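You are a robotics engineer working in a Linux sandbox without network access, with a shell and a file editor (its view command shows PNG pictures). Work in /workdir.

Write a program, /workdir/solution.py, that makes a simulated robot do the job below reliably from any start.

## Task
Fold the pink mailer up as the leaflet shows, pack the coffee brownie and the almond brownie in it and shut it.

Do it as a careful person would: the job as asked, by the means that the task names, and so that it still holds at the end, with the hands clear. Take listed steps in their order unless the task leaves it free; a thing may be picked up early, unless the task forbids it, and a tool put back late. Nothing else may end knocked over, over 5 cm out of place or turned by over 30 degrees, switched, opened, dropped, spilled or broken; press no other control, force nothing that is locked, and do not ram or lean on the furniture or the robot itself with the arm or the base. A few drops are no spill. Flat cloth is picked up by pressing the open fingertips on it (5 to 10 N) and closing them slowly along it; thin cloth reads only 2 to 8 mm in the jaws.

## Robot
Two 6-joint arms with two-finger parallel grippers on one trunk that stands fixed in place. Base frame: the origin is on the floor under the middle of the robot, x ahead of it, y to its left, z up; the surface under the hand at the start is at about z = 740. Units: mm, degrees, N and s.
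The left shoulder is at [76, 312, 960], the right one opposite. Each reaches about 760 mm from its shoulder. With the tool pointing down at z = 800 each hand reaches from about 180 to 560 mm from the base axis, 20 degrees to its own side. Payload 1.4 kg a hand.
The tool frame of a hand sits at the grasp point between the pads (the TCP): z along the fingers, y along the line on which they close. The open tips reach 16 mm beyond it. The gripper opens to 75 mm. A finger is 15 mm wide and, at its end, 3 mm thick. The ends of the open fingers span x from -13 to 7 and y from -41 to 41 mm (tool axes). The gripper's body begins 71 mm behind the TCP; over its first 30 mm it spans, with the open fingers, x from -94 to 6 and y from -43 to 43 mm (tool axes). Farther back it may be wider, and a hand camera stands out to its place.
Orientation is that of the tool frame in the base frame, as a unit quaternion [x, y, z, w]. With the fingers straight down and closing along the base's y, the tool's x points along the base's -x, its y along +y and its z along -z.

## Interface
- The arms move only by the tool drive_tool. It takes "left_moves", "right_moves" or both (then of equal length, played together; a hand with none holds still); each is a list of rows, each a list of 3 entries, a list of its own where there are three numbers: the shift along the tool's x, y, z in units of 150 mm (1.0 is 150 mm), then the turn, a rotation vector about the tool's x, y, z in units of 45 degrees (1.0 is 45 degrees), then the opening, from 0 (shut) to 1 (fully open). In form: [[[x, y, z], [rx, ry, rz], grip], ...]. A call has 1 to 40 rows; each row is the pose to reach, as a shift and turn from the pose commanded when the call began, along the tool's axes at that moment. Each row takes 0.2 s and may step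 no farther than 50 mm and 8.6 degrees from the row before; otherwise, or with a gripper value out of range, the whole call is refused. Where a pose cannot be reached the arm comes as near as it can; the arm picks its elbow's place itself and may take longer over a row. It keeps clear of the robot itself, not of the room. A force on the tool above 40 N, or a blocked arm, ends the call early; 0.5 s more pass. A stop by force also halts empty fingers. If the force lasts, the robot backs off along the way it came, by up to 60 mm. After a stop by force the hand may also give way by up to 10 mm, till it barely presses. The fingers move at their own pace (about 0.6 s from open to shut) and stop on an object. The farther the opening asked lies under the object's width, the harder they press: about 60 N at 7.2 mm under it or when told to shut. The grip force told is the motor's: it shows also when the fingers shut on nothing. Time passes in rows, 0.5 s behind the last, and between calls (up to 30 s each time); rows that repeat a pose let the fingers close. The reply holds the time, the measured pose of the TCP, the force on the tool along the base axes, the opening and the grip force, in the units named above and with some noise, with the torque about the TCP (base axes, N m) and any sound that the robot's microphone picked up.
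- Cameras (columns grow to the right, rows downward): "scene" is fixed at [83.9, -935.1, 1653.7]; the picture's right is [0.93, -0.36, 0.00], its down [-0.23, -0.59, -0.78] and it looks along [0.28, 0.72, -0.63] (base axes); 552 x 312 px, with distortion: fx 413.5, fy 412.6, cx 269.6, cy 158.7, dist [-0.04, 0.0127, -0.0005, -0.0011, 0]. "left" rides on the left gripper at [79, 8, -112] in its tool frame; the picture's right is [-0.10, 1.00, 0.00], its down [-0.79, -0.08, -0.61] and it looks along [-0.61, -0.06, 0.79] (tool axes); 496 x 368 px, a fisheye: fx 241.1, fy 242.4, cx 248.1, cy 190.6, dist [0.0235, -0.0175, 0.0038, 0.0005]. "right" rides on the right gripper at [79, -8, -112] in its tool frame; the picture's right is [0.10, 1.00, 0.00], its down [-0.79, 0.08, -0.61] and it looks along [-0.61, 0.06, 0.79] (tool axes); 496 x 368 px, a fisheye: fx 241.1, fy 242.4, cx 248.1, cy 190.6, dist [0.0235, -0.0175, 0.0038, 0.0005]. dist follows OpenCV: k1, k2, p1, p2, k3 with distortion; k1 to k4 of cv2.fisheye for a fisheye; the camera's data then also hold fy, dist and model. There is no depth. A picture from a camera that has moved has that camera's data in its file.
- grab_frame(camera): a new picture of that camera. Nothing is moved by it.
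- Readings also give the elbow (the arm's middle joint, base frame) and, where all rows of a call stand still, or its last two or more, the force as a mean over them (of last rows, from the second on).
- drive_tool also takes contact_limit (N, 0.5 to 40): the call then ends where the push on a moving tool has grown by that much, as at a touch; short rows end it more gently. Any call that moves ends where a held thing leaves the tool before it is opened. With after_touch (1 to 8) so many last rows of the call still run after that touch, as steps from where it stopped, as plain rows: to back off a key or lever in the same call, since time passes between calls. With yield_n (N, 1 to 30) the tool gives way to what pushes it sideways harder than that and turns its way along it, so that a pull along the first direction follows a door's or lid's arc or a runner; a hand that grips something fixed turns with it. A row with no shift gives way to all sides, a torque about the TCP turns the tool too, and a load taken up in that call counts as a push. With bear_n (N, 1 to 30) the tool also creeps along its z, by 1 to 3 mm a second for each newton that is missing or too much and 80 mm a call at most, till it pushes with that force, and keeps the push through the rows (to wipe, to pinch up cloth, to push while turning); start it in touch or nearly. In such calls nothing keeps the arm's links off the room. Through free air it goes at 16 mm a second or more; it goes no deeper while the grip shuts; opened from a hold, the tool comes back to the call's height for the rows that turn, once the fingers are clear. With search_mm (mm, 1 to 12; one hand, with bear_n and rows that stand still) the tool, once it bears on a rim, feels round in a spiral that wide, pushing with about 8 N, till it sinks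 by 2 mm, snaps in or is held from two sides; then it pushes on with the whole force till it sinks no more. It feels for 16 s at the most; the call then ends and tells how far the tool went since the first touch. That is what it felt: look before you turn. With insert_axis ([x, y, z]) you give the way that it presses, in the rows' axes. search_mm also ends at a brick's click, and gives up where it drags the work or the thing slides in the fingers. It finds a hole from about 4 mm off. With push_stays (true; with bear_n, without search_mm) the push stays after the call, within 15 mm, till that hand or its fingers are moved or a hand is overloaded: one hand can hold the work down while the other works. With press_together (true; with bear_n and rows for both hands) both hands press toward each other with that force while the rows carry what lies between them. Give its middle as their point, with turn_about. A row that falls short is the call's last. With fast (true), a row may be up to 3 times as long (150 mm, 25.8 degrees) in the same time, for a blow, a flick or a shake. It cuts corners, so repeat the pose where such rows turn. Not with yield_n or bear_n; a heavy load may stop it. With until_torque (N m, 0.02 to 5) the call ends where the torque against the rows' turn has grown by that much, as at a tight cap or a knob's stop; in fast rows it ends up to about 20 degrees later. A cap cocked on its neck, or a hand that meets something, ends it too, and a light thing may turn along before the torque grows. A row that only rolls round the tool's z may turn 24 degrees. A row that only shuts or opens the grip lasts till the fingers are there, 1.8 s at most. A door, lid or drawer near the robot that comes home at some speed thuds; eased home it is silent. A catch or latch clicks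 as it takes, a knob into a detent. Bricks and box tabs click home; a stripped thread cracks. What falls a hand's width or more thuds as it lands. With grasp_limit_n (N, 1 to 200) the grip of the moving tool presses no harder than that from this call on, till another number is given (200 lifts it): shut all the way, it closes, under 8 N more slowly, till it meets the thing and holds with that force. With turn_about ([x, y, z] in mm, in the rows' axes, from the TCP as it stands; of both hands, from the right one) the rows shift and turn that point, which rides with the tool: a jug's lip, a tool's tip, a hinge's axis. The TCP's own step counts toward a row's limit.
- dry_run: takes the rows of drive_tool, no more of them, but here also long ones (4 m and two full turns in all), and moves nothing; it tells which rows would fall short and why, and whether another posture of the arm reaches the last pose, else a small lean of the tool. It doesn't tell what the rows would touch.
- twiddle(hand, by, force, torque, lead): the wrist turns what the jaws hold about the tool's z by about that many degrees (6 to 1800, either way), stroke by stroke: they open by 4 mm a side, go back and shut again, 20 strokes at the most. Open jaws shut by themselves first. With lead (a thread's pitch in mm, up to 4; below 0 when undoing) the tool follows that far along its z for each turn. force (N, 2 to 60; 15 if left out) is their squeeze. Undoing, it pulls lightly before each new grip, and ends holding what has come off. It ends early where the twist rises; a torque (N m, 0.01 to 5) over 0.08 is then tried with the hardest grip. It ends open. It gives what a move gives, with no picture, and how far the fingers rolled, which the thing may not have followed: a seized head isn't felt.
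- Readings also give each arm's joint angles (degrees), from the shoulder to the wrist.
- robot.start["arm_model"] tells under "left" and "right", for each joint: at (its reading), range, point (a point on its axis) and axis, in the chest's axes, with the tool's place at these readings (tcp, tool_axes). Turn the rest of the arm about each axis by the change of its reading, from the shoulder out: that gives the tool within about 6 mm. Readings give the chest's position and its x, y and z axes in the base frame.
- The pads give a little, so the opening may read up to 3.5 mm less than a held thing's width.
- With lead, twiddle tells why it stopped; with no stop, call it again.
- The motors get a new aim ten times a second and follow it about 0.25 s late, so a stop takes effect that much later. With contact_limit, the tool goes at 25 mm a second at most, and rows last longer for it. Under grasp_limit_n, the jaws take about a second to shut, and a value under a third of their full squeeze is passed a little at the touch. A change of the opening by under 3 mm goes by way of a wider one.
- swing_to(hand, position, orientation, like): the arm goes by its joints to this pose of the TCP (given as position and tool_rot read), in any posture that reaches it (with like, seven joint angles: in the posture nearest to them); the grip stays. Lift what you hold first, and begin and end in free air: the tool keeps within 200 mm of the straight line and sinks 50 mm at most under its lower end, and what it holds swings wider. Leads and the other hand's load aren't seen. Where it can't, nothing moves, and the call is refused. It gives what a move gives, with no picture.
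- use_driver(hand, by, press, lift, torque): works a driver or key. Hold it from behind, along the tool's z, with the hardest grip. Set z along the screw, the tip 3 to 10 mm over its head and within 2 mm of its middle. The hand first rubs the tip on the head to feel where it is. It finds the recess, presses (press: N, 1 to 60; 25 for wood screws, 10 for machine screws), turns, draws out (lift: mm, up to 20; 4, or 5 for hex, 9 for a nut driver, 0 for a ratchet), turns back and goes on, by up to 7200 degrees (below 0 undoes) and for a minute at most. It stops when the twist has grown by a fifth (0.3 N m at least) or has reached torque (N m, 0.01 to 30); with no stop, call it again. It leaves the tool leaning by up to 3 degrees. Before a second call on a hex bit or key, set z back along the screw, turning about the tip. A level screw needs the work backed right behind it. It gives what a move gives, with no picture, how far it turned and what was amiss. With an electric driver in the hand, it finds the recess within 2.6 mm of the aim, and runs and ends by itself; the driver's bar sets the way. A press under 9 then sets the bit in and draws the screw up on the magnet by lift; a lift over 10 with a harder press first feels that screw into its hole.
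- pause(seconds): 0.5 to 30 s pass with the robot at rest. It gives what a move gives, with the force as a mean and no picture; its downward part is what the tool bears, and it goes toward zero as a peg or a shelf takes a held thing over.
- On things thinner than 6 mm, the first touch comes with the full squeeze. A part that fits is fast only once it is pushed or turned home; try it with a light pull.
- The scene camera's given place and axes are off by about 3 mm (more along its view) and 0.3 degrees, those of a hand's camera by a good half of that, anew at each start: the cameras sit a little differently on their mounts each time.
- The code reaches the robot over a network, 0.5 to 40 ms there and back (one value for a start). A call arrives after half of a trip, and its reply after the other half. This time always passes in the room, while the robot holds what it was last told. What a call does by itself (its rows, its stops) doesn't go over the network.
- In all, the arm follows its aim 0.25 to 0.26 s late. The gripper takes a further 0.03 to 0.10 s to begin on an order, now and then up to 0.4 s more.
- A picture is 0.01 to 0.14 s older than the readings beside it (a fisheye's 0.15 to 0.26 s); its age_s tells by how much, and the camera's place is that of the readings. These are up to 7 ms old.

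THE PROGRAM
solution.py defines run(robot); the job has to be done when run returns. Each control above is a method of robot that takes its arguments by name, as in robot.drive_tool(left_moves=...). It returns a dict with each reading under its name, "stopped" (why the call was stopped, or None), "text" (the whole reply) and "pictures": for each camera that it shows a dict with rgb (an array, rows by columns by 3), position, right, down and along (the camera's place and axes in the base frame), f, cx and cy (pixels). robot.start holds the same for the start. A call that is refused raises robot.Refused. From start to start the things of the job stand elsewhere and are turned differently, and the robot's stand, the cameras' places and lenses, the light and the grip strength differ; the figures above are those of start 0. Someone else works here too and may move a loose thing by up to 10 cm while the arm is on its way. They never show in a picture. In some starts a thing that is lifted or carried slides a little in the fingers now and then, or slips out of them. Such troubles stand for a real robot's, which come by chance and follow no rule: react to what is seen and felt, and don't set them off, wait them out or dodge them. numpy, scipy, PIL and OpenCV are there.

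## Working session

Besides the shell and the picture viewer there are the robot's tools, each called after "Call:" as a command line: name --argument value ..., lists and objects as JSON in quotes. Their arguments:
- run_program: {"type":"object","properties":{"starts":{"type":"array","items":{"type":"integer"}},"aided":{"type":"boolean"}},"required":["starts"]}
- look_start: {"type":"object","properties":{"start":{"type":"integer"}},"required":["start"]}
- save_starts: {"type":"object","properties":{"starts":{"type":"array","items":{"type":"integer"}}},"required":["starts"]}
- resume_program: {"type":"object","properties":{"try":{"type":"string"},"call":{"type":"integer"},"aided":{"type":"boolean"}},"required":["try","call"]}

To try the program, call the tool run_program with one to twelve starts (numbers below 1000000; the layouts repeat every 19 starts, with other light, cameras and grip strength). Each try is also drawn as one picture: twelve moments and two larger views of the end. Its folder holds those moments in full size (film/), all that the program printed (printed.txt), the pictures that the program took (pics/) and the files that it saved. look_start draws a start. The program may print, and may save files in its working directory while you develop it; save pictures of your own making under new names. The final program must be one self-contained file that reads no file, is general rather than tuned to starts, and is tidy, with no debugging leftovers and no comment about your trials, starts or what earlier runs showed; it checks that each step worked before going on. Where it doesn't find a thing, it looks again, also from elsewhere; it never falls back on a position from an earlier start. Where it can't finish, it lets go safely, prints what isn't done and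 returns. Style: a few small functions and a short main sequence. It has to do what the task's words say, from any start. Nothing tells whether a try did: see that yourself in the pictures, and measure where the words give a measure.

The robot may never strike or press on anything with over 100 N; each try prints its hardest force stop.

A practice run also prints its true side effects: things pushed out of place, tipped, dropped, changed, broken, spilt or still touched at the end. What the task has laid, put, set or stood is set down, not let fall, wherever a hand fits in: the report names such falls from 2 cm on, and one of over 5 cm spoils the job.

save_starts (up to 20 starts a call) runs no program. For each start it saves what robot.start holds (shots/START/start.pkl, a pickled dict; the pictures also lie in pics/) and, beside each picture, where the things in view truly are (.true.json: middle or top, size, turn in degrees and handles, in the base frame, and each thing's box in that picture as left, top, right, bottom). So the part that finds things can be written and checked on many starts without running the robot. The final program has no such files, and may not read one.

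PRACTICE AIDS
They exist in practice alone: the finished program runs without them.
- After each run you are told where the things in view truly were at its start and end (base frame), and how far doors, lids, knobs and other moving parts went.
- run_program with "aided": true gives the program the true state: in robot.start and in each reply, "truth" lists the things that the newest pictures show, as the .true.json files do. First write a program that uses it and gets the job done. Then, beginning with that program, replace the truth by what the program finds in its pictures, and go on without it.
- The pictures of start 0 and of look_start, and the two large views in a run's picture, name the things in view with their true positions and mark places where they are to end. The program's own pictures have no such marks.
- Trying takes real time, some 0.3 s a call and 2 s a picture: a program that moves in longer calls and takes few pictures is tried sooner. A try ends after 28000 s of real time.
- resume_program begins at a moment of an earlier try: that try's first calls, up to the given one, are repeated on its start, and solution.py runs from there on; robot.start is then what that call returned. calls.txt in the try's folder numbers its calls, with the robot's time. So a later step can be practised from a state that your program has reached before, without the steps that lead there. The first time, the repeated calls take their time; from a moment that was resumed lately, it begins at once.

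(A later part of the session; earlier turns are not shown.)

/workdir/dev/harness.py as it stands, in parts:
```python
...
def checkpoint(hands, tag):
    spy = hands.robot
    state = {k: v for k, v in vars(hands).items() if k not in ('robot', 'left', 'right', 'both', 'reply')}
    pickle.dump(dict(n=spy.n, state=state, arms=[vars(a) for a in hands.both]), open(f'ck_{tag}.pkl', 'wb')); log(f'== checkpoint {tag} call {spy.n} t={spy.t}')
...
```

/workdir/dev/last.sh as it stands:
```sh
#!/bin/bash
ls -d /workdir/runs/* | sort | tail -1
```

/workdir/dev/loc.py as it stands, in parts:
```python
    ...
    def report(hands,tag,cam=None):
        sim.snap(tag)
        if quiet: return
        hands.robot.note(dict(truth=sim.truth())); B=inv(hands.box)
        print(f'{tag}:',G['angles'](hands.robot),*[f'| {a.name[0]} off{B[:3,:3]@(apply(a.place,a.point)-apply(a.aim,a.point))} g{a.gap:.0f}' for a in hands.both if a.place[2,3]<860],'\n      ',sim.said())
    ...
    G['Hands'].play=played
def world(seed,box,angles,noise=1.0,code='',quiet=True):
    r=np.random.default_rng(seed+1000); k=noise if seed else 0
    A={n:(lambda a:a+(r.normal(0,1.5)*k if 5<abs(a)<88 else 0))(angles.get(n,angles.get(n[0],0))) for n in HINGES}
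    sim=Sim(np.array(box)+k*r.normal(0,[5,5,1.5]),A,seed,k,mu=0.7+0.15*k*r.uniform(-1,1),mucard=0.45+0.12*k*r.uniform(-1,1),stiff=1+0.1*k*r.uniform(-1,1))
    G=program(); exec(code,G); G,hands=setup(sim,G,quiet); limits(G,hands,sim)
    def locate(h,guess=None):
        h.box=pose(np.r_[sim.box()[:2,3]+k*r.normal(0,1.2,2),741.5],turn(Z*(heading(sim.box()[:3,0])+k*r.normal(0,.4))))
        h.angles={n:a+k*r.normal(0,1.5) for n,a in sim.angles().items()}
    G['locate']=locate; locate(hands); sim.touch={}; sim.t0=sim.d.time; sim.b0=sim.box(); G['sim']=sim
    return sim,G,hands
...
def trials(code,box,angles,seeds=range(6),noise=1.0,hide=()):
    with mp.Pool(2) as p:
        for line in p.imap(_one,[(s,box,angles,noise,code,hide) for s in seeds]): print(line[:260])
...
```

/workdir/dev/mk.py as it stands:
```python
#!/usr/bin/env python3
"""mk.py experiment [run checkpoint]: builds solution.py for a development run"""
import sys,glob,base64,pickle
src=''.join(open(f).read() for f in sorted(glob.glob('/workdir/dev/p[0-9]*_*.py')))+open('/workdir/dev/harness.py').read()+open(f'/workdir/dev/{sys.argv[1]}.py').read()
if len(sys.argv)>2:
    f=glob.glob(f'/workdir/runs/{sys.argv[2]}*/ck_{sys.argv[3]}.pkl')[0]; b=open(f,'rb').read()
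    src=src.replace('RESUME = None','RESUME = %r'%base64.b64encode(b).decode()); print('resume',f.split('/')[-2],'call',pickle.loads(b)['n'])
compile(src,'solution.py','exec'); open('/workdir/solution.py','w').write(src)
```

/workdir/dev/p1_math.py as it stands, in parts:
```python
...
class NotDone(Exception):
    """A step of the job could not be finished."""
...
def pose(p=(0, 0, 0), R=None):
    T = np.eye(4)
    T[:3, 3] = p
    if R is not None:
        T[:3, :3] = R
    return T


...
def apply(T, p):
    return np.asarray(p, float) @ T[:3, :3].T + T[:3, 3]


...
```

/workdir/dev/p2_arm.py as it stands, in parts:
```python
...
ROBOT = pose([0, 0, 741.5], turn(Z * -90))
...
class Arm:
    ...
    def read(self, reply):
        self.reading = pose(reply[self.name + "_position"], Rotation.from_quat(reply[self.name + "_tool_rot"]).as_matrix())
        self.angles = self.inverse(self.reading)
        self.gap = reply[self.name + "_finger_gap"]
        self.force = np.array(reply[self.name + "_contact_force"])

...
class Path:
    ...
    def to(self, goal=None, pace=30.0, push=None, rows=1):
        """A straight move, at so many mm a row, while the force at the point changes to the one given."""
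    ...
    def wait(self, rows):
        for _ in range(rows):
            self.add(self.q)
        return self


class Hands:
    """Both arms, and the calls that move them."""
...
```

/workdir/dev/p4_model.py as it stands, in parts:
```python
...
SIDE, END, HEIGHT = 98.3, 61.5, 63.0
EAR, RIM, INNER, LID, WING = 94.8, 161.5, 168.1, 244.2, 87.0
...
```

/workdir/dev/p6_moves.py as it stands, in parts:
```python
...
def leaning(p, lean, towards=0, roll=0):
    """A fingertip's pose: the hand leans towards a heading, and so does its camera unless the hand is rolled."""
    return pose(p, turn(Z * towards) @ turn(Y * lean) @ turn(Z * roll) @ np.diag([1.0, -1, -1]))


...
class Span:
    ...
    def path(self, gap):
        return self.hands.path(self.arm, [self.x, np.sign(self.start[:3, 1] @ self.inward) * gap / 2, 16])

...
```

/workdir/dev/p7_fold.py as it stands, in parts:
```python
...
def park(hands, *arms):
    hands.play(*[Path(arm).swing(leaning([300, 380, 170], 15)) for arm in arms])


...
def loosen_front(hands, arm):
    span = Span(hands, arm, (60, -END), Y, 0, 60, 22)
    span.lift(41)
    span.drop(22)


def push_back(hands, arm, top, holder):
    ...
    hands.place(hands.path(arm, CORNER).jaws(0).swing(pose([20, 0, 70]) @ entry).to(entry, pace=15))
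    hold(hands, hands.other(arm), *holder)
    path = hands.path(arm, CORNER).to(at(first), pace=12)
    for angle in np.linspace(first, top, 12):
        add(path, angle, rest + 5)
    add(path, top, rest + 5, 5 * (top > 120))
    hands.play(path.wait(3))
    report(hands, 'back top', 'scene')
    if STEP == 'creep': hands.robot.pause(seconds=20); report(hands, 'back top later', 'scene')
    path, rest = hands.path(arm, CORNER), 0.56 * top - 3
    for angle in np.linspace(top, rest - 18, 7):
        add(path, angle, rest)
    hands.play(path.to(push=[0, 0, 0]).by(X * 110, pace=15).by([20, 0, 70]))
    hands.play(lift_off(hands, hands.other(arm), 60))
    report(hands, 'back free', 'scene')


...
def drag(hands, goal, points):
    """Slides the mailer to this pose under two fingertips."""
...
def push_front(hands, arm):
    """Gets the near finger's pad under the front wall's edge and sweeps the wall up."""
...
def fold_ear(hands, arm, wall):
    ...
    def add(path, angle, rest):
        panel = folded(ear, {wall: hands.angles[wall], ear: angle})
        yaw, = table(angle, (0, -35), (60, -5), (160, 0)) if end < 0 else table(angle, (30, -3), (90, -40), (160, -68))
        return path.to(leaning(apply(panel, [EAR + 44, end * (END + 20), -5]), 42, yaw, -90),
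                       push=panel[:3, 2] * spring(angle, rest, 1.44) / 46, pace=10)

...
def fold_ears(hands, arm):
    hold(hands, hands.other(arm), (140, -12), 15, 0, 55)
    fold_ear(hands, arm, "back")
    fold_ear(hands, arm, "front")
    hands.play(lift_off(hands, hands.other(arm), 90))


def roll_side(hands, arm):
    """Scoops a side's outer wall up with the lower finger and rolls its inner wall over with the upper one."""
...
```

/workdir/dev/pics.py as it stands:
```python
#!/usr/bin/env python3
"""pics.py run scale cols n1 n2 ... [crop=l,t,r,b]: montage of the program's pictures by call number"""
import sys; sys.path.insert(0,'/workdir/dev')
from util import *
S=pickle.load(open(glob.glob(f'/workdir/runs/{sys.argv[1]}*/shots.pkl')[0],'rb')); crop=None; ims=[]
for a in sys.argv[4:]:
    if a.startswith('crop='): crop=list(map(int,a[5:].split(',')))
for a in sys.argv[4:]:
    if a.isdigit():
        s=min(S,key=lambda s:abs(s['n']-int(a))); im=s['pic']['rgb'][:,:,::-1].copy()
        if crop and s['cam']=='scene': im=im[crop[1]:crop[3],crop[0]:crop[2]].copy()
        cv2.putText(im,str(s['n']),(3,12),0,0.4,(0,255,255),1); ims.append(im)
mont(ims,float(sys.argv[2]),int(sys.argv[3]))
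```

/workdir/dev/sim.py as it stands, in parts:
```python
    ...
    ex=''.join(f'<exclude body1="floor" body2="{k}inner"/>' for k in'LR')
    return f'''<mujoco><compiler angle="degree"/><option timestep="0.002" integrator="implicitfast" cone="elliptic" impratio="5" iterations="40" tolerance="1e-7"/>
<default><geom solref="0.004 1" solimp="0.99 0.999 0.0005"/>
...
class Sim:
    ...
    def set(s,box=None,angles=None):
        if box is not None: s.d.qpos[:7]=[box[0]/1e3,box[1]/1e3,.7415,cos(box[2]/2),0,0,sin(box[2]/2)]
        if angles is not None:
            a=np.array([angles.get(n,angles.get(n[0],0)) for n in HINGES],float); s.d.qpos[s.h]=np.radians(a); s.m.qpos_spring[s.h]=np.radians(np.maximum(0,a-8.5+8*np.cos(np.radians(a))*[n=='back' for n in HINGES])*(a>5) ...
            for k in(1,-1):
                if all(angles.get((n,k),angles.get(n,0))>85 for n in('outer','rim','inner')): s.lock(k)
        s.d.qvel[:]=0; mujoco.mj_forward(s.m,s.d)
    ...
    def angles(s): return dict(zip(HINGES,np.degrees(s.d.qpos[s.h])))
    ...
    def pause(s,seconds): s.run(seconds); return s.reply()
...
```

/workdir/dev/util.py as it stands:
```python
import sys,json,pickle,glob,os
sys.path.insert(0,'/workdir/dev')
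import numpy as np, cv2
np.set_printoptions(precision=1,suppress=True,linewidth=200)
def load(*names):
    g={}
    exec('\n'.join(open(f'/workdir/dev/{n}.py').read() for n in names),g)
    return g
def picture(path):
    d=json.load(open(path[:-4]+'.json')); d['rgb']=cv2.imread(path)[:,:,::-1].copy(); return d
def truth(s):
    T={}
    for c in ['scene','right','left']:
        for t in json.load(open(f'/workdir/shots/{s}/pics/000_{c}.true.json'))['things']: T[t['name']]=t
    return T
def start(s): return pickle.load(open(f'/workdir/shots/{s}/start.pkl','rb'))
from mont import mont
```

```bash
cd /workdir && python3 - <<'E'
import re
s=open('dev/p7_fold.py').read()
s=s.replace("""        return path.to(leaning(apply(panel, [EAR + 44, end * (END + 20), -5]), 42, yaw, -90),""","""        return path.to(leaning(np.maximum(apply(panel, [EAR + 44, end * (END + 20), -5]), [0, -200, 8]), 42, yaw, -90),""")
s=s.replace("    if STEP == 'creep': hands.robot.pause(seconds=20); report(hands, 'back top later', 'scene')\n","")
open('dev/p7_fold.py','w').write(s)
s=open('dev/sim.py').read()
s=s.replace('iterations="40" tolerance="1e-7"','iterations="40" tolerance="1e-7" noslip_iterations="2"')
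open('dev/sim.py','w').write(s)
E
cat > dev/e16.py <<'E'
STEP = 0
def need(ok):
    if not ok: raise NotDone('step failed')
def experiment(hands):
    L, R = hands.both; locate(hands)
    drag(hands, pose([440, 0, 0]) @ ROBOT, [(-130, -10), (130, -10)]); park(hands, L); locate(hands)
    if 'sim' in globals(): sim.set(angles={**sim.angles(), 'front': 15})
    else: loosen_front(hands, R)
    locate(hands); need(hands.angles['front'] > 10)
    checkpoint(hands, 'front0')
    push_front(hands, R); locate(hands); need(hands.angles['front'] > 58)
    checkpoint(hands, 'front')
    fold_ears(hands, R); locate(hands); need(min(hands.angles['front ear', 1], hands.angles['back ear', 1]) > 65)
    checkpoint(hands, 'earsR')
    fold_ears(hands, L); locate(hands); need(min(hands.angles['front ear', -1], hands.angles['back ear', -1]) > 65)
    checkpoint(hands, 'ears')
    roll_side(hands, R); locate(hands)
    checkpoint(hands, 'sideR')
E
cat > /tmp/a1.py <<'E'
import sys; sys.path.insert(0,'/workdir/dev')
from loc import *
code=open('/workdir/dev/e16.py').read()+'\nstep=experiment'
trials(code,(401,-13,-90),{'back':74,'inner':16},range(2),hide=('l_finger>floor','r_finger>floor','l_finger>front','r_finger>back','r_finger>front','l_finger>Louter','r_finger>Router'))
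E
time python3 /tmp/a1.py; python3 dev/mk.py e16 021 back
```

```text
0: F=66 B=56 RFE=87 RBE=81 Router=64 Rrim=11 Rinner=14 LFE=85 LBE=82 Linner=10 | moved -59,45,-7   t160  | r_finger>Rback_ear:3 r_finger>Rfront_ear:2 l_finger>Lback_ear:2 l_finger>Lfront_ear:2 r_finger>Rinner:7 r_finger>Rrim:7 r_finger>table:22 r_body>Rinner:3
1: F=67 B=55 RFE=88 RBE=81 Router=63 Rrim=16 Rinner=20 LFE=88 LBE=82 Linner=11 | moved -64,42,-3  STOP t156  | r_finger>Rback_ear:2 r_finger>Rfront_ear:2 l_finger>Lback_ear:2 l_finger>Lfront_ear:2 r_finger>Rinner:9 r_finger>Rrim:13 r_finger>table:35 r_body>Rin
resume 021_start17 call 126
real	0m27.946s
user	0m52.465s
sys	0m0.131s
```

Call:
resume_program --try "021_start17" --call 126 --aided true

```text
start 17: the program ran to its end; ended at 335 s after 36 calls; force stops 0; side effects: none; picture: runs/022_start17/film.png
truly, at the start (base frame, mm): pink mailer middle [384.0, -31.0, 741.0], turned -90.0 degrees; coffee brownie middle [540.0, 257.0, 750.0], turned 69.0 degrees; pink mailer inside top [388.0, -31.0, 743.0], turned -90.0 degrees; almond brownie middle [364.0, -406.0, 750.0], turned -140.0 degrees; pink mailer right front ear middle [293.0, -154.0, 741.0], turned to -0.0 degrees (shut 90.0, open 0.0); pink mailer right outer wall middle [385.0, -161.0, 741.0], turned to 0.0 degrees (shut 90.0, open 0.0); pink mailer right wall top middle [385.0, -196.0, 741.0], turned to 0.0 degrees (shut 90.0, open 0.0); pink mailer right inner wall middle [385.0, -231.0, 741.0], turned to 0.0 degrees (shut 90.0, open 0.0); pink mailer front wall middle [291.0, -32.0, 741.0], turned to 0.0 degrees (shut 90.0, open 0.0); pink mailer right back ear middle [476.0, -153.0, 741.0], turned to 0.0 degrees (shut 90.0, open 0.0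); pink mailer back wall middle [477.0, -31.0, 741.0], turned to -0.0 degrees (shut 90.0, open 0.0); pink mailer left front ear middle [291.0, 90.0, 741.0], turned to -0.0 degrees (shut 90.0, open 0.0); pink mailer left outer wall middle [383.0, 99.0, 741.0], turned to 0.0 degrees (shut 90.0, open 0.0); pink mailer right lid wing middle [570.0, -141.0, 741.0], turned to 0.0 degrees (shut 90.0, open 0.0); pink mailer left inner wall middle [382.0, 168.0, 741.0], turned to 0.0 degrees (shut 90.0, open 0.0); pink mailer lid middle [568.0, -30.0, 741.0], turned to -0.0 degrees (shut 90.0, open 0.0)
truly, at the end (base frame, mm): pink mailer middle [453.0, -6.0, 741.0], turned -81.0 degrees; coffee brownie middle [540.0, 257.0, 750.0], turned 69.0 degrees; pink mailer inside top [457.0, -5.0, 743.0], turned -81.0 degrees; almond brownie middle [364.0, -406.0, 750.0], turned -140.0 degrees; pink mailer back wall middle [524.0, 6.0, 771.0], turned to 70.0 degrees (shut 90.0, open 0.0); pink mailer lid middle [565.0, 12.0, 852.0], turned to -10.6 degrees (shut 90.0, open 0.0); pink mailer left lid wing middle [548.0, 121.0, 853.0], turned to 0.0 degrees (shut 90.0, open 0.0); pink mailer left back ear middle [505.0, 127.0, 770.0], turned to -1.2 degrees (shut 90.0, open 0.0); pink mailer front wall middle [364.0, -20.0, 755.0], turned to 26.0 degrees (shut 90.0, open 0.0); pink mailer right front ear middle [384.0, -140.0, 755.0], turned to 0.0 degrees (shut 90.0, open 0.0); pink mailer left outer wall middle [432.0, 123.0, 742.0], turned to 0.6 degrees (shut 90.0, open 0.0); pink mailer right lid wing middle [582.0, -97.0, 853.0], turned to 1.2 degrees (shut 90.0, open 0.0); pink mailer right back ear middle [542.0, -115.0, 770.0], turned to 1.2 degrees (shut 90.0, open 0.0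); pink mailer left front ear middle [346.0, 102.0, 755.0], turned to 0.0 degrees (shut 90.0, open 0.0); pink mailer tuck flap middle [609.0, 19.0, 928.0], turned to -1.3 degrees (shut 90.0, open 0.0); pink mailer left wall top middle [427.0, 157.0, 742.0], turned to -0.2 degrees (shut 90.0, open 0.0)
truly, parts that move: pink mailer right front ear turns from 90 (shut) to 0 (open) degrees: -0 at the start, -0 to 0.1 on the way, 0 at the end; pink mailer right outer wall turns from 90 (shut) to 0 (open) degrees: 0 at the start, 0 to 0.2 on the way, 0.2 at the end; pink mailer right wall top turns from 90 (shut) to 0 (open) degrees: 0 at the start, 0 to 0.8 on the way, 0.4 at the end; pink mailer right inner wall turns from 90 (shut) to 0 (open) degrees: 0 at the start, 0 to 16.5 on the way, 16.5 at the end; pink mailer front wall turns from 90 (shut) to 0 (open) degrees: 0 at the start, 0 to 42.6 on the way, 26 at the end; pink mailer right back ear turns from 90 (shut) to 0 (open) degrees: 0 at the start, -2.6 to 1.5 on the way, 1.2 at the end; pink mailer back wall turns from 90 (shut) to 0 (open) degrees: -0 at the start, -0 to 136.3 on the way, 70 at the end; pink mailer left front ear turns from 90 (shut) to 0 (open) degrees: -0 at the start, -0 to -0 on the way, 0 at the end
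Traceback (most recent call last):
  File "solution.py", line 865, in run
    try: experiment(hands)
         ~~~~~~~~~~^^^^^^^
  File "solution.py", line 878, in experiment
    push_front(hands, R); locate(hands); need(hands.angles['front'] > 58)
                                         ~~~~^^^^^^^^^^^^^^^^^^^^^^^^^^^^
  File "solution.py", line 870, in need
    if not ok: raise NotDone('step failed')
               ^^^^^^^^^^^^^^^^^^^^^^^^^^^^
<run_path>.NotDone: step failed
```

```bash
cd /workdir && cut -c1-330 $(dev/last.sh)/log.txt
```

```text
  located 401.0 -13.0 -90.4 Lbe=-1 Liw=15 Rbe=2 Riw=16 RLw=1 Rwt=1 box[401.0, -13.0, 741.0] -90.0 tilt 0
#132 dragged: Lbe=-1 Liw=16 Rbe=1 Riw=16 RLw=1 Rwt=1 box[434.0, -4.0, 741.0] -89.0 tilt 0 | l tip[-141.9   26.4    1.4] off[-0.3 -1.3  0.2] F[-0.8  2.8 -6.1] g0.0/0N | r tip[120.9  34.2   1.4] off[ 2.7  3.6 -0.2] F[-1.5  2.2 -6.1] g0.0/31N
#134 corrected: Lbe=-1 Liw=16 Rbe=1 Riw=16 RLw=1 Rwt=1 box[434.0, -4.0, 741.0] -89.0 tilt 0 | l tip[-141.9   26.7    1.5] off[-0.7 -2.3  0.2] F[-0.8  2.9 -6.2] g0.0/0N | r tip[120.8  33.9   1.6] off[4.2 6.6 0.4] F[-1.9  1.8 -6.4] g0.0/31N
  located 433.7 -4.2 -89.3 B=73 Liw=16 Lid=-11 Rbe=1 Riw=16 RLw=1 Rwt=1 Tk=-1 box[434.0, -4.0, 742.0] -89.0 tilt 0
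#143 squeezed:  | r tip[ 68.1 -61.4  -2.8] off[ 8.3 -4.7 -4.1] F[ -0.9   0.1 -17.3] g61.4/15N
#145 roll 41: B=69 F=43 Liw=16 Lid=-11 Rbe=1 Riw=16 RLw=1 Rwt=1 box[436.0, -2.0, 741.0] -90.0 tilt 0 | r tip[ 63.7 -60.5   0.8] off[ 13.  -10.3   7.2] F[ -2.3   0.8 -20.1] g58.5/17N
#149 opened: B=69 F=15 Liw=16 Lid=-11 Rbe=1 Riw=16 RLw=1 Rwt=1 box[436.0, -2.0, 741.0] -90.0 tilt 0 | r tip[ 75.  -39.4  35.4] off[-1.6  2.6 -1.7] F[ 0.3 -0.3  0.8] g72.1/0N
  located 435.8 -2.2 -89.5 B=69 F=15 Liw=16 Lid=-11 Rbe=1 Riw=16 RLw=1 Rwt=1 box[436.0, -2.0, 741.0] -90.0 tilt 0
== checkpoint front0 call 150 t=307.7
#158 front top: B=70 F=36 Lbe=-1 Low=1 Lid=-11 Rbe=1 box[453.0, -5.0, 741.0] -81.0 tilt 0 | l tip[-16.5  39.7   0.4] off[-4.5 11.6 -1.1] F[  0.5  -1.6 -17. ] g23.8/0N | r tip[ 84.6 -82.2  13.8] off[ 19.3 -57.7 -18.8] F[-2.8 13.2 -9.2] g41.7/8N
#161 front free: B=70 F=26 Lbe=-1 Lid=-11 Rbe=1 RLw=1 Tk=-1 box[453.0, -6.0, 741.0] -81.0 tilt 0 | l tip[-11.   31.9  83.3] off[0.2 3.9 1.6] F[ 0.1 -0.4 -0.2] g24.0/0N | r tip[126.3 -81.8 131.3] off[-1.8 -1.5 -0.4] F[0.4 0.2 0.1] g40.5/0N
  located 452.7 -5.5 -80.9 B=70 F=26 Lbe=-1 Lid=-11 Rbe=1 RLw=1 Tk=-1 box[453.0, -6.0, 741.0] -81.0 tilt 0
Traceback (most recent call last):
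  File "solution.py", line 865, in run
    try: experiment(hands)
         ~~~~~~~~~~^^^^^^^
  File "solution.py", line 878, in experiment
    push_front(hands, R); locate(hands); need(hands.angles['front'] > 58)
                                         ~~~~^^^^^^^^^^^^^^^^^^^^^^^^^^^^
  File "solution.py", line 870, in need
    if not ok: raise NotDone('step failed')
               ^^^^^^^^^^^^^^^^^^^^^^^^^^^^
<run_path>.NotDone: step failed

wall 157 sim 335.1
```

```bash
cd /workdir && python3 dev/pics.py 022 2 2 150 158 crop=150,60,450,280; cat dev/e9.py | sed -n 1,40p | cut -c1-260; grep -v "^  #" runs/014_start17/log.txt | cut -c1-250 | tail -22
```

```text
def at(hands, p, along=-Z, camera=-Y, tip=TIP):
    R = facing(along, camera); return hands.box @ pose(np.asarray(p, float) - R @ tip, R)
DRY = globals().get('DRY')
def pinch(hands, R, name, crease, inward, cam, width, squeeze, press, top):
    crease = np.array(crease)
    def span(roll, gap, z=1.5, d=0):
        along = -inward * sin(roll) - Z * cos(roll); s = np.sign(facing(along, cam)[:, 1] @ inward)
        tip = np.array([-2, s * gap / 2, 16]); return at(hands, crease + inward * d + Z * z, along, cam, tip), tip
    d = (72 - width) / 2 - 1.5
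    T, tip = span(-2, 72, 6, d)
    hands.place(Path(R).jaws(72).swing(pose(Z * 70) @ T).to(T))
    hands.play(Path(R).to(span(-2, 72, 1, d)[0], pace=1.2).to(push=-Z * press * .5, point=tip).wait(1))
    hands.play(Path(R).jaws(width + 1, 3).to(push=-Z * press).jaws(width - 6, 4), grasp_limit_n=squeeze); report(hands, name + ' squeezed')
    T, tip = span(top, width, 1, -1.5)
    hands.play(Path(R).to(T, point=tip, pace=6).wait(1)); report(hands, f'roll {top}', 'right')
    hands.play(Path(R).jaws(72, 3))
    hands.play(Path(R).to(push=[0, 0, 0]).to(span(top * .5, 72, 30, d)[0])); report(hands, 'opened', 'right')
def experiment(hands):
    L, R = hands.both; B = hands.box[:3, :3]
    pinch(hands, R, 'front', (60, -61.5, 0), Y, X, 60, 20, 18, 36)
    checkpoint(hands, 'lifted')
    gap, K = 40, 10
    hold = lambda z: at(hands, (-25, 30, z), (.5, 0, -1), -Y)
    def sweep(a, out=0):
        tilt = np.clip(90 - a, 0, 25); along = Y * sin(tilt) - Z * cos(tilt) - X * .45; s = -np.sign(facing(along, X)[:, 1] @ Y); tip = np.array([2, s * gap / 2, 16])
        ray = lambda b: -Y * cos(b) + Z * sin(b)
        p = np.array([45, -61.5, 0]) + 63 * ray(a) - 13 * ray(max(a, 90 - tilt)) + 1.5 * ray(a - 90) - Y * out
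        return at(hands, p, along, X, tip), tip
    hands.place(Path(R).jaws(gap).to(pose(Z * 30) @ sweep(15, 14)[0]).to(sweep(15, 14)[0]), Path(L).jaws(0).swing(hold(100)).to(hold(6)))
    hands.play(Path(L).to(hold(1.5), pace=1.2).to(push=-Z * 18, point=TIP).wait(1)); report(hands, 'hold', 'right')
    checkpoint(hands, 'hold')
    peak = 36
    for a in (15, 30, 45, 60, 75, 90, 105, 120, 135, 150, 165):
        peak = max(a, peak); F = K * max(0, a - .56 * peak + 6) / (63 if a < 62 else 51) * (Y * sin(a) + Z * cos(a))
        T, tip = sweep(a)
        hands.play(Path(R).to(T, push=B @ F, point=tip, pace=4).wait(2), Path(L).to(push=B @ (-Y * F[1] * .7 - Z * 18), rows=4)); report(hands, f'sweep {a} {F}', 'right')
    hands.robot.pause(seconds=20)
    for a in (150, 120, 90, 70):
        F = K * max(0, a - .56 * peak + 6) / 51 * (Y * sin(a) + Z * cos(a)); T, tip = sweep(a)
        hands.play(Path(R).to(T, push=B @ F, point=tip, pace=6).wait(2), Path(L).to(push=B @ (-Y * F[1] * .7 - Z * 18), rows=4)); report(hands, f'back {a} {F}', 'right')
#53 front squeezed:  | r tip[ 62.  -96.1  -0.9] off[ 0.3 -3.4 -0.9] F[-0.1 -1.9 21.6] g62.4/16N
#55 roll 36: F=38 box[384.0, -31.0, 741.0] -90.0 tilt 0 | r tip[ 61.4 -88.   18.2] off[-0.8 -1.1 -0.4] F[ 2.  -5.7 20.2] g59.5/16N
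#58 opened: F=12 box[384.0, -32.0, 742.0] -90.0 tilt 0 | r tip[ 63.7 -89.1  43. ] off[0.3 1.1 2.2] F[-3.7  4.5 -0.4] g72.4/0N
== checkpoint lifted call 58 t=105.8
#64 hold: F=12 box[384.0, -32.0, 741.0] -90.0 tilt 0 | l tip[-27.8  27.   -0.5] off[-2.7 -2.9 -1.9] F[-3.1 -4.9 21.4] g0.0/45N | r tip[  39.1 -113.5   12.2] off[-3.9 -0.2 -0.2] F[ 1.7 -0.9  1.7] g40.5/0N
== checkpoint hold call 64 t=118.2
#66 sweep 15 [0.  0.  0.1]: F=12 box[384.0, -32.0, 741.0] -90.0 tilt 0 | l tip[-27.9  27.   -0.3] off[-2.8 -3.  -1.8] F[-2.3 -2.3 21.1] g0.0/45N | r tip[  40.2 -102.6   12.7] off[-1.5 -1.9  0.1] F[ 1.  -3.4  1.2] g40.5/0N
#68 sweep 30 [0.  1.3 2.2]: F=25 box[384.0, -32.0, 741.0] -90.0 tilt 0 | l tip[-26.7  25.7  -0.3] off[-1.7 -4.3 -1.7] F[-2.6 -2.5 20.2] g0.0/45N | r tip[ 40.  -97.3  26.8] off[-3.2 -3.7 -0.6] F[-0.9 -3.5 -5.3] g40.6/1N
#70 sweep 45 [0.  2.9 2.9]: F=39 box[384.0, -32.0, 741.0] -89.0 tilt 0 | l tip[-26.4  25.2  -0.4] off[-1.5 -4.9 -1.8] F[-2.2 -1.7 20.5] g0.0/46N | r tip[ 40.5 -88.3  39.9] off[-2.6 -4.5 -1. ] F[-0.3 -5.6 -6.1] g40.8/3N
#72 sweep 60 [0.  4.5 2.6]: F=62 box[384.0, -32.0, 741.0] -89.0 tilt 0 | l tip[-26.8  24.6  -0.4] off[-1.9 -5.6 -1.9] F[-1.7  1.6 20.4] g0.0/46N | r tip[ 39.9 -68.2  54.7] off[-3.2  2.7  3.5] F[ 0.9 -4.4 -4.4] g40.6/2N
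#74 sweep 75 [0.  7.4 2. ]: F=49 box[384.0, -32.0, 741.0] -89.0 tilt 0 | l tip[-28.1  21.6  -1.7] off[-3.2 -8.7 -3.1] F[-1.4  2.5 20.5] g0.0/46N | r tip[27.9 -5.  89.2] off[-15.1  51.6  35. ] F[ 1.  -3.3  0.6] g40.5/0N
#76 sweep 90 [0.  8.9 0. ]: F=49 box[384.0, -32.0, 741.0] -89.0 tilt 0 | l tip[-28.5  20.9  -1.6] off[-3.6 -9.4 -3.1] F[-1.4  2.8 19.5] g0.0/46N | r tip[31.  28.7 79.7] off[-12.1  71.6  28.8] F[ 1.5 -5.6  0.9] g40.5/0N
#78 sweep 105 [ 0.   9.9 -2.6]: F=49 box[384.0, -32.0, 741.0] -89.0 tilt 0 | l tip[-28.3  20.8  -1.6] off[-3.5 -9.6 -3. ] F[-2.   2.4 20.8] g0.0/46N | r tip[33.8 45.3 76.4] off[-9.3 75.2 26.9] F[ 1.6 -5.7  0.5] g40.5/0N
#80 sweep 120 [ 0.  10.  -5.8]: F=49 box[384.0, -32.0, 741.0] -89.0 tilt 0 | l tip[-28.5  20.6  -1.7] off[-3.8 -9.9 -3.2] F[-1.9  2.9 20.1] g0.0/46N | r tip[38.1 54.2 63.2] off[-5.  71.9 18.3] F[ 3.  -5.   0.3] g40.5/0N
#82 sweep 135 [ 0.   9.1 -9.1]: F=49 box[384.0, -32.0, 741.0] -89.0 tilt 0 | l tip[-28.3  20.8  -1.6] off[-3.6 -9.8 -3.1] F[-1.6  2.5 19.2] g0.0/46N | r tip[42.9 56.1 44.3] off[-0.2 63.2  7.1] F[ 2.2 -4.8  0.4] g40.5/0N
#84 sweep 150 [  0.    7.1 -12.2]: F=49 box[384.0, -32.0, 741.0] -89.0 tilt 0 | l tip[-27.7  22.3  -1. ] off[-3.  -8.4 -2.5] F[-1.1  2.2 19.7] g0.0/46N | r tip[47.8 50.8 20.7] off[ 4.7 49.6 -6.5] F[ 1.7 -4.6  1.5] g40.5/0N
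#86 sweep 165 [  0.    4.  -14.9]: F=49 box[384.0, -32.0, 741.0] -89.0 tilt 0 | l tip[-26.4  24.9  -0.3] off[-1.8 -5.9 -1.9] F[-1.7  0.2 20.4] g0.0/46N | r tip[51.6 41.8  6.5] off[ 8.4 35.4 -8.7] F[ 2.  -4.9  5.1] g40.3/0N
#89 back 150 [  0.    6.2 -10.8]: F=49 box[384.0, -32.0, 741.0] -89.0 tilt 0 | l tip[-26.9  23.3  -0.3] off[-2.4 -7.5 -1.8] F[-2.8  0.7 20.7] g0.0/46N | r tip[53.4 42.1 17.6] off[ 7.9 39.7 -9.2] F[-1.9  3.5 -2.5] g40.5/0N
#91 back 120 [ 0.   5.7 -3.3]: F=49 box[384.0, -32.0, 741.0] -89.0 tilt 0 | l tip[-26.8  23.5  -0.3] off[-2.3 -7.4 -1.8] F[-2.2 -0.3 20.2] g0.0/45N | r tip[43.  32.7 55.7] off[ 0.2 50.6 10.7] F[-2.1  4.6 -1.3] g40.5/0N
#93 back 90 [0.  0.7 0. ]: F=49 box[384.0, -32.0, 741.0] -89.0 tilt 0 | l tip[-26.2  25.7  -0.2] off[-1.7 -5.3 -1.8] F[-1.5  0.  20.2] g0.0/46N | r tip[ 39.9 -24.3  55.4] off[-3.2 18.6  4.6] F[-1.9  5.  -2.7] g40.5/0N
#95 back 70 [0. 0. 0.]: F=49 box[384.0, -32.0, 741.0] -89.0 tilt 0 | l tip[-26.5  26.3  -0.2] off[-2.  -4.7 -1.8] F[-1.  -1.  20.5] g0.0/45N | r tip[ 40.5 -56.1  57.8] off[-2.6  5.3  3.6] F[-2.7  3.8 -1.4] g40.5/0N
wall 144 sim 169.5
```

View /workdir/v/m.png

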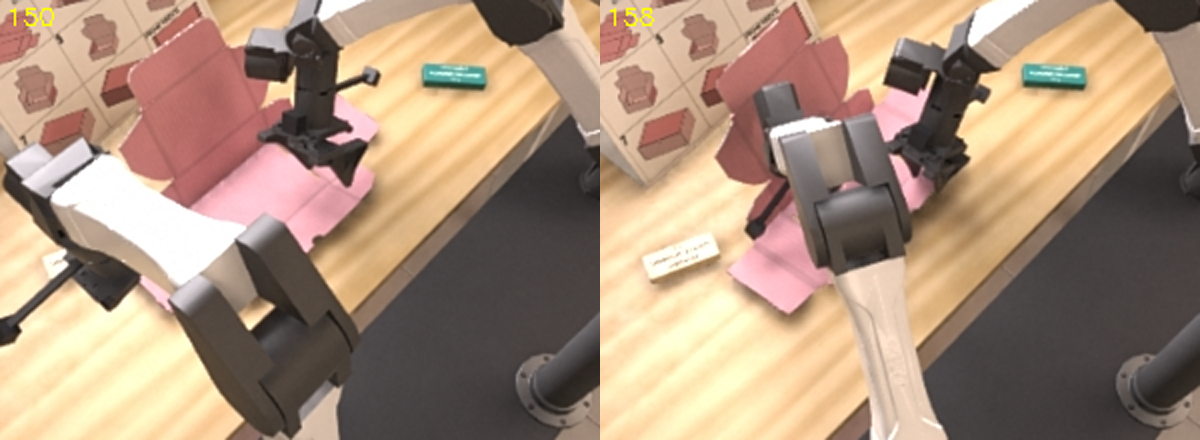

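```bash
cd /workdir && python3 - <<'E'
s=open('dev/loc.py').read()
s=s.replace("def world(seed,box,angles,noise=1.0,code='',quiet=True):","MU=[0.7]\ndef world(seed,box,angles,noise=1.0,code='',quiet=True):").replace("mu=0.7+0.15*k","mu=MU[0]+0.15*k")
open('dev/loc.py','w').write(s)
E
cat > /tmp/a3.py <<'E'
import sys; sys.path.insert(0,'/workdir/dev')
from loc import *
code='''
def step(hands): push_front(hands,hands.right)
'''
for mu in (.7,1.0,1.3):
    MU[0]=mu; print(mu)
    trials(code,(436,-2,-90),{'back':70,'inner':16,'front':15},range(4),hide=('l_finger>floor',))
E
time python3 /tmp/a3.py
```

```text
0.7
0: F=73 B=68 Rinner=16 Linner=16 | moved 0,1,0   t28  | r_finger>front:10
1: F=74 B=67 Rinner=14 Linner=18 | moved 0,1,0   t28  | r_finger>front:10
2: F=74 B=66 Rinner=18 Linner=16 | moved 1,1,0   t28  | r_finger>front:10
3: F=73 B=68 Rinner=13 Linner=15 | moved 1,1,0   t29  | r_finger>front:9
1.0
0: F=73 B=68 Rinner=16 Linner=16 | moved 1,1,0   t28  | r_finger>front:10
1: F=74 B=68 Rinner=14 Linner=18 | moved 0,1,0   t28  | r_finger>front:10
2: F=74 B=66 Rinner=18 Linner=16 | moved 1,1,0   t28  | r_finger>front:10
3: F=73 B=68 Rinner=13 Linner=15 | moved 1,1,0   t29  | r_finger>front:10
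1.3
0: F=73 B=68 Rinner=16 Linner=16 | moved 1,1,0   t28  | r_finger>front:10
1: F=74 B=68 Rinner=14 Linner=18 | moved 0,1,0   t28  | r_finger>front:10
2: F=74 B=66 Rinner=18 Linner=16 | moved 1,1,0   t28  | r_finger>front:10
3: F=73 B=68 Rinner=13 Linner=15 | moved 1,1,0   t29  | r_finger>front:10
real	0m26.917s
user	0m49.485s
sys	0m0.278s
```

```bash
cd /workdir && cat >> dev/harness.py <<'E'
def traced(hands, n, cam='scene', least=12):
    """long paths are played n rows at a time, with a report after each part"""
    def play(*paths, **o):
        count = max(len(p.rows) for p in paths)
        if count < least or not any(r[2].any() and r[2][2] > -12 for p in paths for r in p.rows): return Hands.play(hands, *paths, **o)
        rows = [p.wait(count - len(p.rows)).rows for p in paths]
        for i in range(0, count, n):
            for p, r in zip(paths, rows): p.rows = r[i:i + n]
            if not Hands.play(hands, *paths, **o): return False
            report(hands, f'row {i + n}', cam)
            if hasattr(hands, 'give_up') and hands.give_up(): raise NotDone('given up')
        return True
    if n: hands.play = play
    else: vars(hands).pop('play', None)
E
sed -i "s/if k not in ('robot', 'left', 'right', 'both', 'reply')}/if k not in ('robot', 'left', 'right', 'both', 'reply', 'play', 'give_up')}/" dev/harness.py
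cat > dev/e17.py <<'E'
STEP = 0
def experiment(hands):
    L, R = hands.both; locate(hands)
    traced(hands, 3, 'right'); hands.give_up = lambda: np.linalg.norm(apply(R.place, R.point) - apply(R.aim, R.point)) > 40
    push_front(hands, R); locate(hands)
    checkpoint(hands, 'front')
E
python3 dev/mk.py e17 022 front0
```

```text
resume 022_start17 call 150
```

Call:
resume_program --try "022_start17" --call 150 --aided true

```text
start 17: the program ran to its end; ended at 347 s after 54 calls; force stops 0; side effects: none; picture: runs/023_start17/film.png
truly, at the start (base frame, mm): pink mailer middle [384.0, -31.0, 741.0], turned -90.0 degrees; coffee brownie middle [540.0, 257.0, 750.0], turned 69.0 degrees; pink mailer inside top [388.0, -31.0, 743.0], turned -90.0 degrees; almond brownie middle [364.0, -406.0, 750.0], turned -140.0 degrees; pink mailer right front ear middle [293.0, -154.0, 741.0], turned to -0.0 degrees (shut 90.0, open 0.0); pink mailer right outer wall middle [385.0, -161.0, 741.0], turned to 0.0 degrees (shut 90.0, open 0.0); pink mailer right wall top middle [385.0, -196.0, 741.0], turned to 0.0 degrees (shut 90.0, open 0.0); pink mailer right inner wall middle [385.0, -231.0, 741.0], turned to 0.0 degrees (shut 90.0, open 0.0); pink mailer front wall middle [291.0, -32.0, 741.0], turned to 0.0 degrees (shut 90.0, open 0.0); pink mailer right back ear middle [476.0, -153.0, 741.0], turned to 0.0 degrees (shut 90.0, open 0.0); pink mailer back wall middle [477.0, -31.0, 741.0], turned to -0.0 degrees (shut 90.0, open 0.0); pink mailer left front ear middle [291.0, 90.0, 741.0], turned to -0.0 degrees (shut 90.0, open 0.0); pink mailer left outer wall middle [383.0, 99.0, 741.0], turned to 0.0 degrees (shut 90.0, open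 0.0); pink mailer right lid wing middle [570.0, -141.0, 741.0], turned to 0.0 degrees (shut 90.0, open 0.0); pink mailer left inner wall middle [382.0, 168.0, 741.0], turned to 0.0 degrees (shut 90.0, open 0.0); pink mailer lid middle [568.0, -30.0, 741.0], turned to -0.0 degrees (shut 90.0, open 0.0)
truly, at the end (base frame, mm): pink mailer middle [441.0, -5.0, 741.0], turned -87.0 degrees; coffee brownie middle [540.0, 257.0, 750.0], turned 69.0 degrees; pink mailer inside top [445.0, -4.0, 743.0], turned -87.0 degrees; almond brownie middle [364.0, -406.0, 750.0], turned -140.0 degrees; pink mailer back wall middle [513.0, -1.0, 771.0], turned to 69.4 degrees (shut 90.0, open 0.0); pink mailer lid middle [555.0, 2.0, 852.0], turned to -10.7 degrees (shut 90.0, open 0.0); pink mailer front wall middle [371.0, -8.0, 772.0], turned to 74.0 degrees (shut 90.0, open 0.0); pink mailer right front ear middle [377.0, -131.0, 770.0], turned to -1.1 degrees (shut 90.0, open 0.0); pink mailer left lid wing middle [550.0, 112.0, 853.0], turned to 0.0 degrees (shut 90.0, open 0.0); pink mailer left back ear middle [507.0, 121.0, 770.0], turned to -1.2 degrees (shut 90.0, open 0.0); pink mailer left outer wall middle [434.0, 125.0, 742.0], turned to 0.0 degrees (shut 90.0, open 0.0); pink mailer right lid wing middle [561.0, -109.0, 853.0], turned to 1.2 degrees (shut 90.0, open 0.0); pink mailer left front ear middle [364.0, 114.0, 770.0], turned to -1.1 degrees (shut 90.0, open 0.0); pink mailer tuck flap middle [601.0, 4.0, 926.0], turned to -1.3 degrees (shut 90.0, open 0.0); pink mailer right back ear middle [519.0, -123.0, 770.0], turned to 1.3 degrees (shut 90.0, open 0.0); pink mailer right outer wall middle [448.0, -134.0, 742.0], turned to 0.1 degrees (shut 90.0,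 open 0.0)
truly, parts that move: pink mailer right front ear turns from 90 (shut) to 0 (open) degrees: -0 at the start, -3.5 to 0.1 on the way, -1.1 at the end; pink mailer right outer wall turns from 90 (shut) to 0 (open) degrees: 0 at the start, 0 to 0.4 on the way, 0.1 at the end; pink mailer right wall top turns from 90 (shut) to 0 (open) degrees: 0 at the start, 0 to 0.7 on the way, 0.6 at the end; pink mailer right inner wall turns from 90 (shut) to 0 (open) degrees: 0 at the start, 0 to 16.5 on the way, 16.5 at the end; pink mailer front wall turns from 90 (shut) to 0 (open) degrees: 0 at the start, 0 to 136.4 on the way, 74 at the end; pink mailer right back ear turns from 90 (shut) to 0 (open) degrees: 0 at the start, 0 to 1.5 on the way, 1.3 at the end; pink mailer back wall turns from 90 (shut) to 0 (open) degrees: -0 at the start, -0 to 73.3 on the way, 69.4 at the end; pink mailer left front ear turns from 90 (shut) to 0 (open) degrees: -0 at the start, -3.5 to -0 on the way, -1.1 at the end
```

```bash
cd /workdir && grep -v "^ *\(File\|\~\|\^\)" $(dev/last.sh)/log.txt | sed 's/| l tip[^|]*//' | cut -c1-230
```

```text
  located 435.8 -2.2 -89.5 B=69 F=15 Liw=16 Lid=-11 Rbe=1 Riw=16 RLw=1 Rwt=1 box[436.0, -2.0, 741.0] -90.0 tilt 0
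#158 row 3: B=69 F=15 Lbe=-1 Lid=-11 Rbe=1 Riw=16 Rwt=1 box[436.0, -2.0, 741.0] -90.0 tilt 0 | r tip[  67.6 -114.8    9. ] off[ 1.4 -1.5 -2.9] F[ 0.1 -0.7  2.1] g40.5/0N
#160 row 6: B=69 F=15 Lbe=-1 Lid=-11 Rbe=1 Riw=16 Rwt=1 box[436.0, -2.0, 741.0] -90.0 tilt 0 | r tip[  67.6 -114.8    9.1] off[ 1.4 -1.5 -2.8] F[ 0.1 -0.7  2. ] g40.5/0N
#162 row 9: B=69 F=15 Lbe=-1 Lid=-11 Rbe=1 Riw=16 Rwt=1 box[436.0, -2.0, 741.0] -90.0 tilt 0 | r tip[  67.7 -114.9    9.1] off[ 1.5 -1.6 -2.8] F[ 0.1 -0.6  2. ] g40.5/0N
#164 row 12: B=69 F=15 Lbe=-1 Lid=-11 Rbe=1 Riw=16 Rwt=1 box[436.0, -2.0, 741.0] -90.0 tilt 0 | r tip[  67.7 -114.9    9.1] off[ 1.5 -1.6 -2.8] F[ 0.1 -0.6  2. ] g40.5/0N
#166 row 15: B=69 F=15 Lbe=-1 Lid=-11 Rbe=1 Riw=16 Rwt=1 box[436.0, -2.0, 741.0] -90.0 tilt 0 | r tip[  67.7 -114.9    9.1] off[ 1.5 -1.6 -2.8] F[ 0.1 -0.6  2. ] g40.5/0N
#168 row 3: B=69 F=16 Lbe=-1 Lid=-11 Rbe=1 Riw=16 Rwt=1 box[436.0, -2.0, 741.0] -90.0 tilt 0 | r tip[  67.1 -118.5    3.6] off[ 1.4 -2.  -5.5] F[ 0.4 -1.3  4.6] g40.5/0N
#170 row 6: B=69 F=26 Lbe=-1 Lid=-11 Rbe=1 Riw=16 Rwt=1 box[436.0, -2.0, 741.0] -90.0 tilt 0 | r tip[  67.3 -113.6   15.5] off[ 1.7 -7.7 -7.6] F[0.6 0.2 4.9] g40.6/1N
#172 row 9: B=69 F=38 Lbe=-1 Lid=-11 Rbe=1 Riw=16 Rwt=1 box[436.0, -3.0, 741.0] -89.0 tilt 0 | r tip[  67.7 -105.6   26.6] off[  1.7 -11.   -7.2] F[0.6 2.3 3.7] g41.0/2N
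#174 row 12: B=69 F=43 Lbe=-1 Lid=-11 Rbe=1 Riw=16 box[440.0, -4.0, 741.0] -87.0 tilt 0 | r tip[ 72.1 -95.6  30.9] off[  6.4 -13.7 -11.4] F[0.5 2.7 5.4] g40.8/3N
#176 row 15: B=69 F=62 Lbe=-1 Lid=-11 Rbe=1 Riw=16 box[441.0, -4.0, 741.0] -87.0 tilt 0 | r tip[ 70.4 -80.   39. ] off[  4.8 -12.5  -6.8] F[-0.   4.4  1.7] g41.0/3N
#178 row 18: B=69 F=84 Lbe=-1 Lid=-11 Rbe=1 Riw=16 box[441.0, -4.0, 741.0] -87.0 tilt 0 | r tip[ 68.4 -57.7  40.3] off[ 2.9 -5.1 -5.9] F[0.4 4.  1.4] g40.8/2N
#180 row 21: B=69 F=96 Lbe=-1 Lid=-11 Rbe=1 Riw=16 box[441.0, -4.0, 741.0] -87.0 tilt 0 | r tip[ 68.2 -49.7  34. ] off[  2.8 -11.9  -7.5] F[ 0.5  4.8 -0.4] g41.0/2N
#182 row 24: B=69 F=128 Lbe=-1 Lid=-11 Rbe=1 Riw=16 box[441.0, -4.0, 741.0] -87.0 tilt 0 | r tip[ 67.8 -33.7  26.2] off[ 2.4 -9.  -6.2] F[ 0.4  4.  -2.4] g40.6/1N
#184 row 27: B=69 F=136 Lbe=-1 Lfe=-2 Lid=-11 Rbe=1 Rfe=-2 Riw=16 box[441.0, -4.0, 741.0] -87.0 tilt 0 | r tip[ 67.9 -29.4  23.5] off[ 2.5 -4.7 -9. ] F[ 1.   6.2 -4.1] g41.0/2N
#186 row 30: B=69 F=136 Lbe=-1 Lfe=-4 Lid=-11 Rbe=1 Rfe=-4 Riw=16 box[441.0, -5.0, 741.0] -87.0 tilt 0 | r tip[ 67.9 -29.1  23.3] off[ 2.5 -4.4 -9.2] F[ 1.   6.1 -3.9] g41.0/2N
#187 front top: B=69 F=136 Lbe=-1 Lfe=-4 Lid=-11 Rbe=1 Rfe=-4 Riw=16 box[441.0, -5.0, 741.0] -87.0 tilt 0 | r tip[ 67.9 -29.1  23.3] off[ 2.5 -4.4 -9.2] F[ 1.   6.1 -3.9] g41.0/2N
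#189 row 3: B=69 F=128 Lbe=-1 Lfe=-1 Lid=-11 Rbe=1 Rfe=-1 Riw=16 box[441.0, -5.0, 741.0] -87.0 tilt 0 | r tip[ 72.1 -30.4  29.7] off[ 1.6 -3.5 -5.9] F[ 0.7  3.  -0.5] g40.6/1N
#191 row 6: B=69 F=108 Lbe=-1 Lfe=-1 Lid=-11 Rbe=1 Rfe=-1 Riw=16 box[441.0, -5.0, 741.0] -87.0 tilt 0 | r tip[ 73.2 -40.8  38.9] off[ 3.1  2.9 -5.4] F[0.4 1.4 2.1] g40.6/1N
#193 row 9: B=69 F=85 Lbe=-1 Lfe=-1 Lid=-11 Rbe=1 Rfe=-1 Riw=16 box[441.0, -5.0, 741.0] -87.0 tilt 0 | r tip[ 71.1 -58.5  42.4] off[ 1.   3.2 -3.1] F[ 0.5 -0.2  2.5] g40.5/0N
#195 row 12: B=69 F=74 Lbe=-1 Lfe=-1 Lid=-11 Rbe=1 Rfe=-1 Riw=16 box[441.0, -5.0, 741.0] -87.0 tilt 0 | r tip[ 70.9 -74.4  39.4] off[ 0.9  0.8 -3.4] F[ 0.5 -1.   2.8] g40.5/0N
#197 row 15: B=69 F=74 Lbe=-1 Lfe=-1 Lid=-11 Rbe=1 Rfe=-1 box[441.0, -5.0, 741.0] -87.0 tilt 0 | r tip[ 68.  -75.1  68.1] off[-1.7  3.9 -0.3] F[ 0.5 -1.1  1.6] g40.5/0N
#199 row 18: B=69 F=74 Lbe=-1 Lfe=-1 Lid=-11 Rbe=1 Rfe=-1 box[441.0, -5.0, 741.0] -87.0 tilt 0 | r tip[105.6 -76.4 116. ] off[-2.5  4.   1.1] F[ 0.4 -0.7  0.7] g40.5/0N
#201 row 21: B=69 F=74 Lbe=-1 Lfe=-1 Lid=-11 Rbe=1 Rfe=-1 box[441.0, -5.0, 741.0] -87.0 tilt 0 | r tip[125.7 -78.6 131.9] off[-2.4  1.8  0.2] F[ 0.5 -0.4  0.6] g40.5/0N
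#203 front free: B=69 F=74 Lbe=-1 Lfe=-1 Lid=-11 Rbe=1 Rfe=-1 RLw=1 Tk=-1 box[441.0, -5.0, 741.0] -87.0 tilt 0 | r tip[126.8 -81.7 131.4] off[-1.3 -1.4 -0.3] F[0.3 0.2 0. ] g40.5/0N
  located 440.8 -4.6 -87.1 B=69 F=74 Lbe=-1 Lfe=-1 Lid=-11 Rbe=1 Rfe=-1 RLw=1 Tk=-1 box[441.0, -5.0, 741.0] -87.0 tilt 0
== checkpoint front call 204 t=346.8
wall 112 sim 346.8grep: warning: stray \ before ~
```

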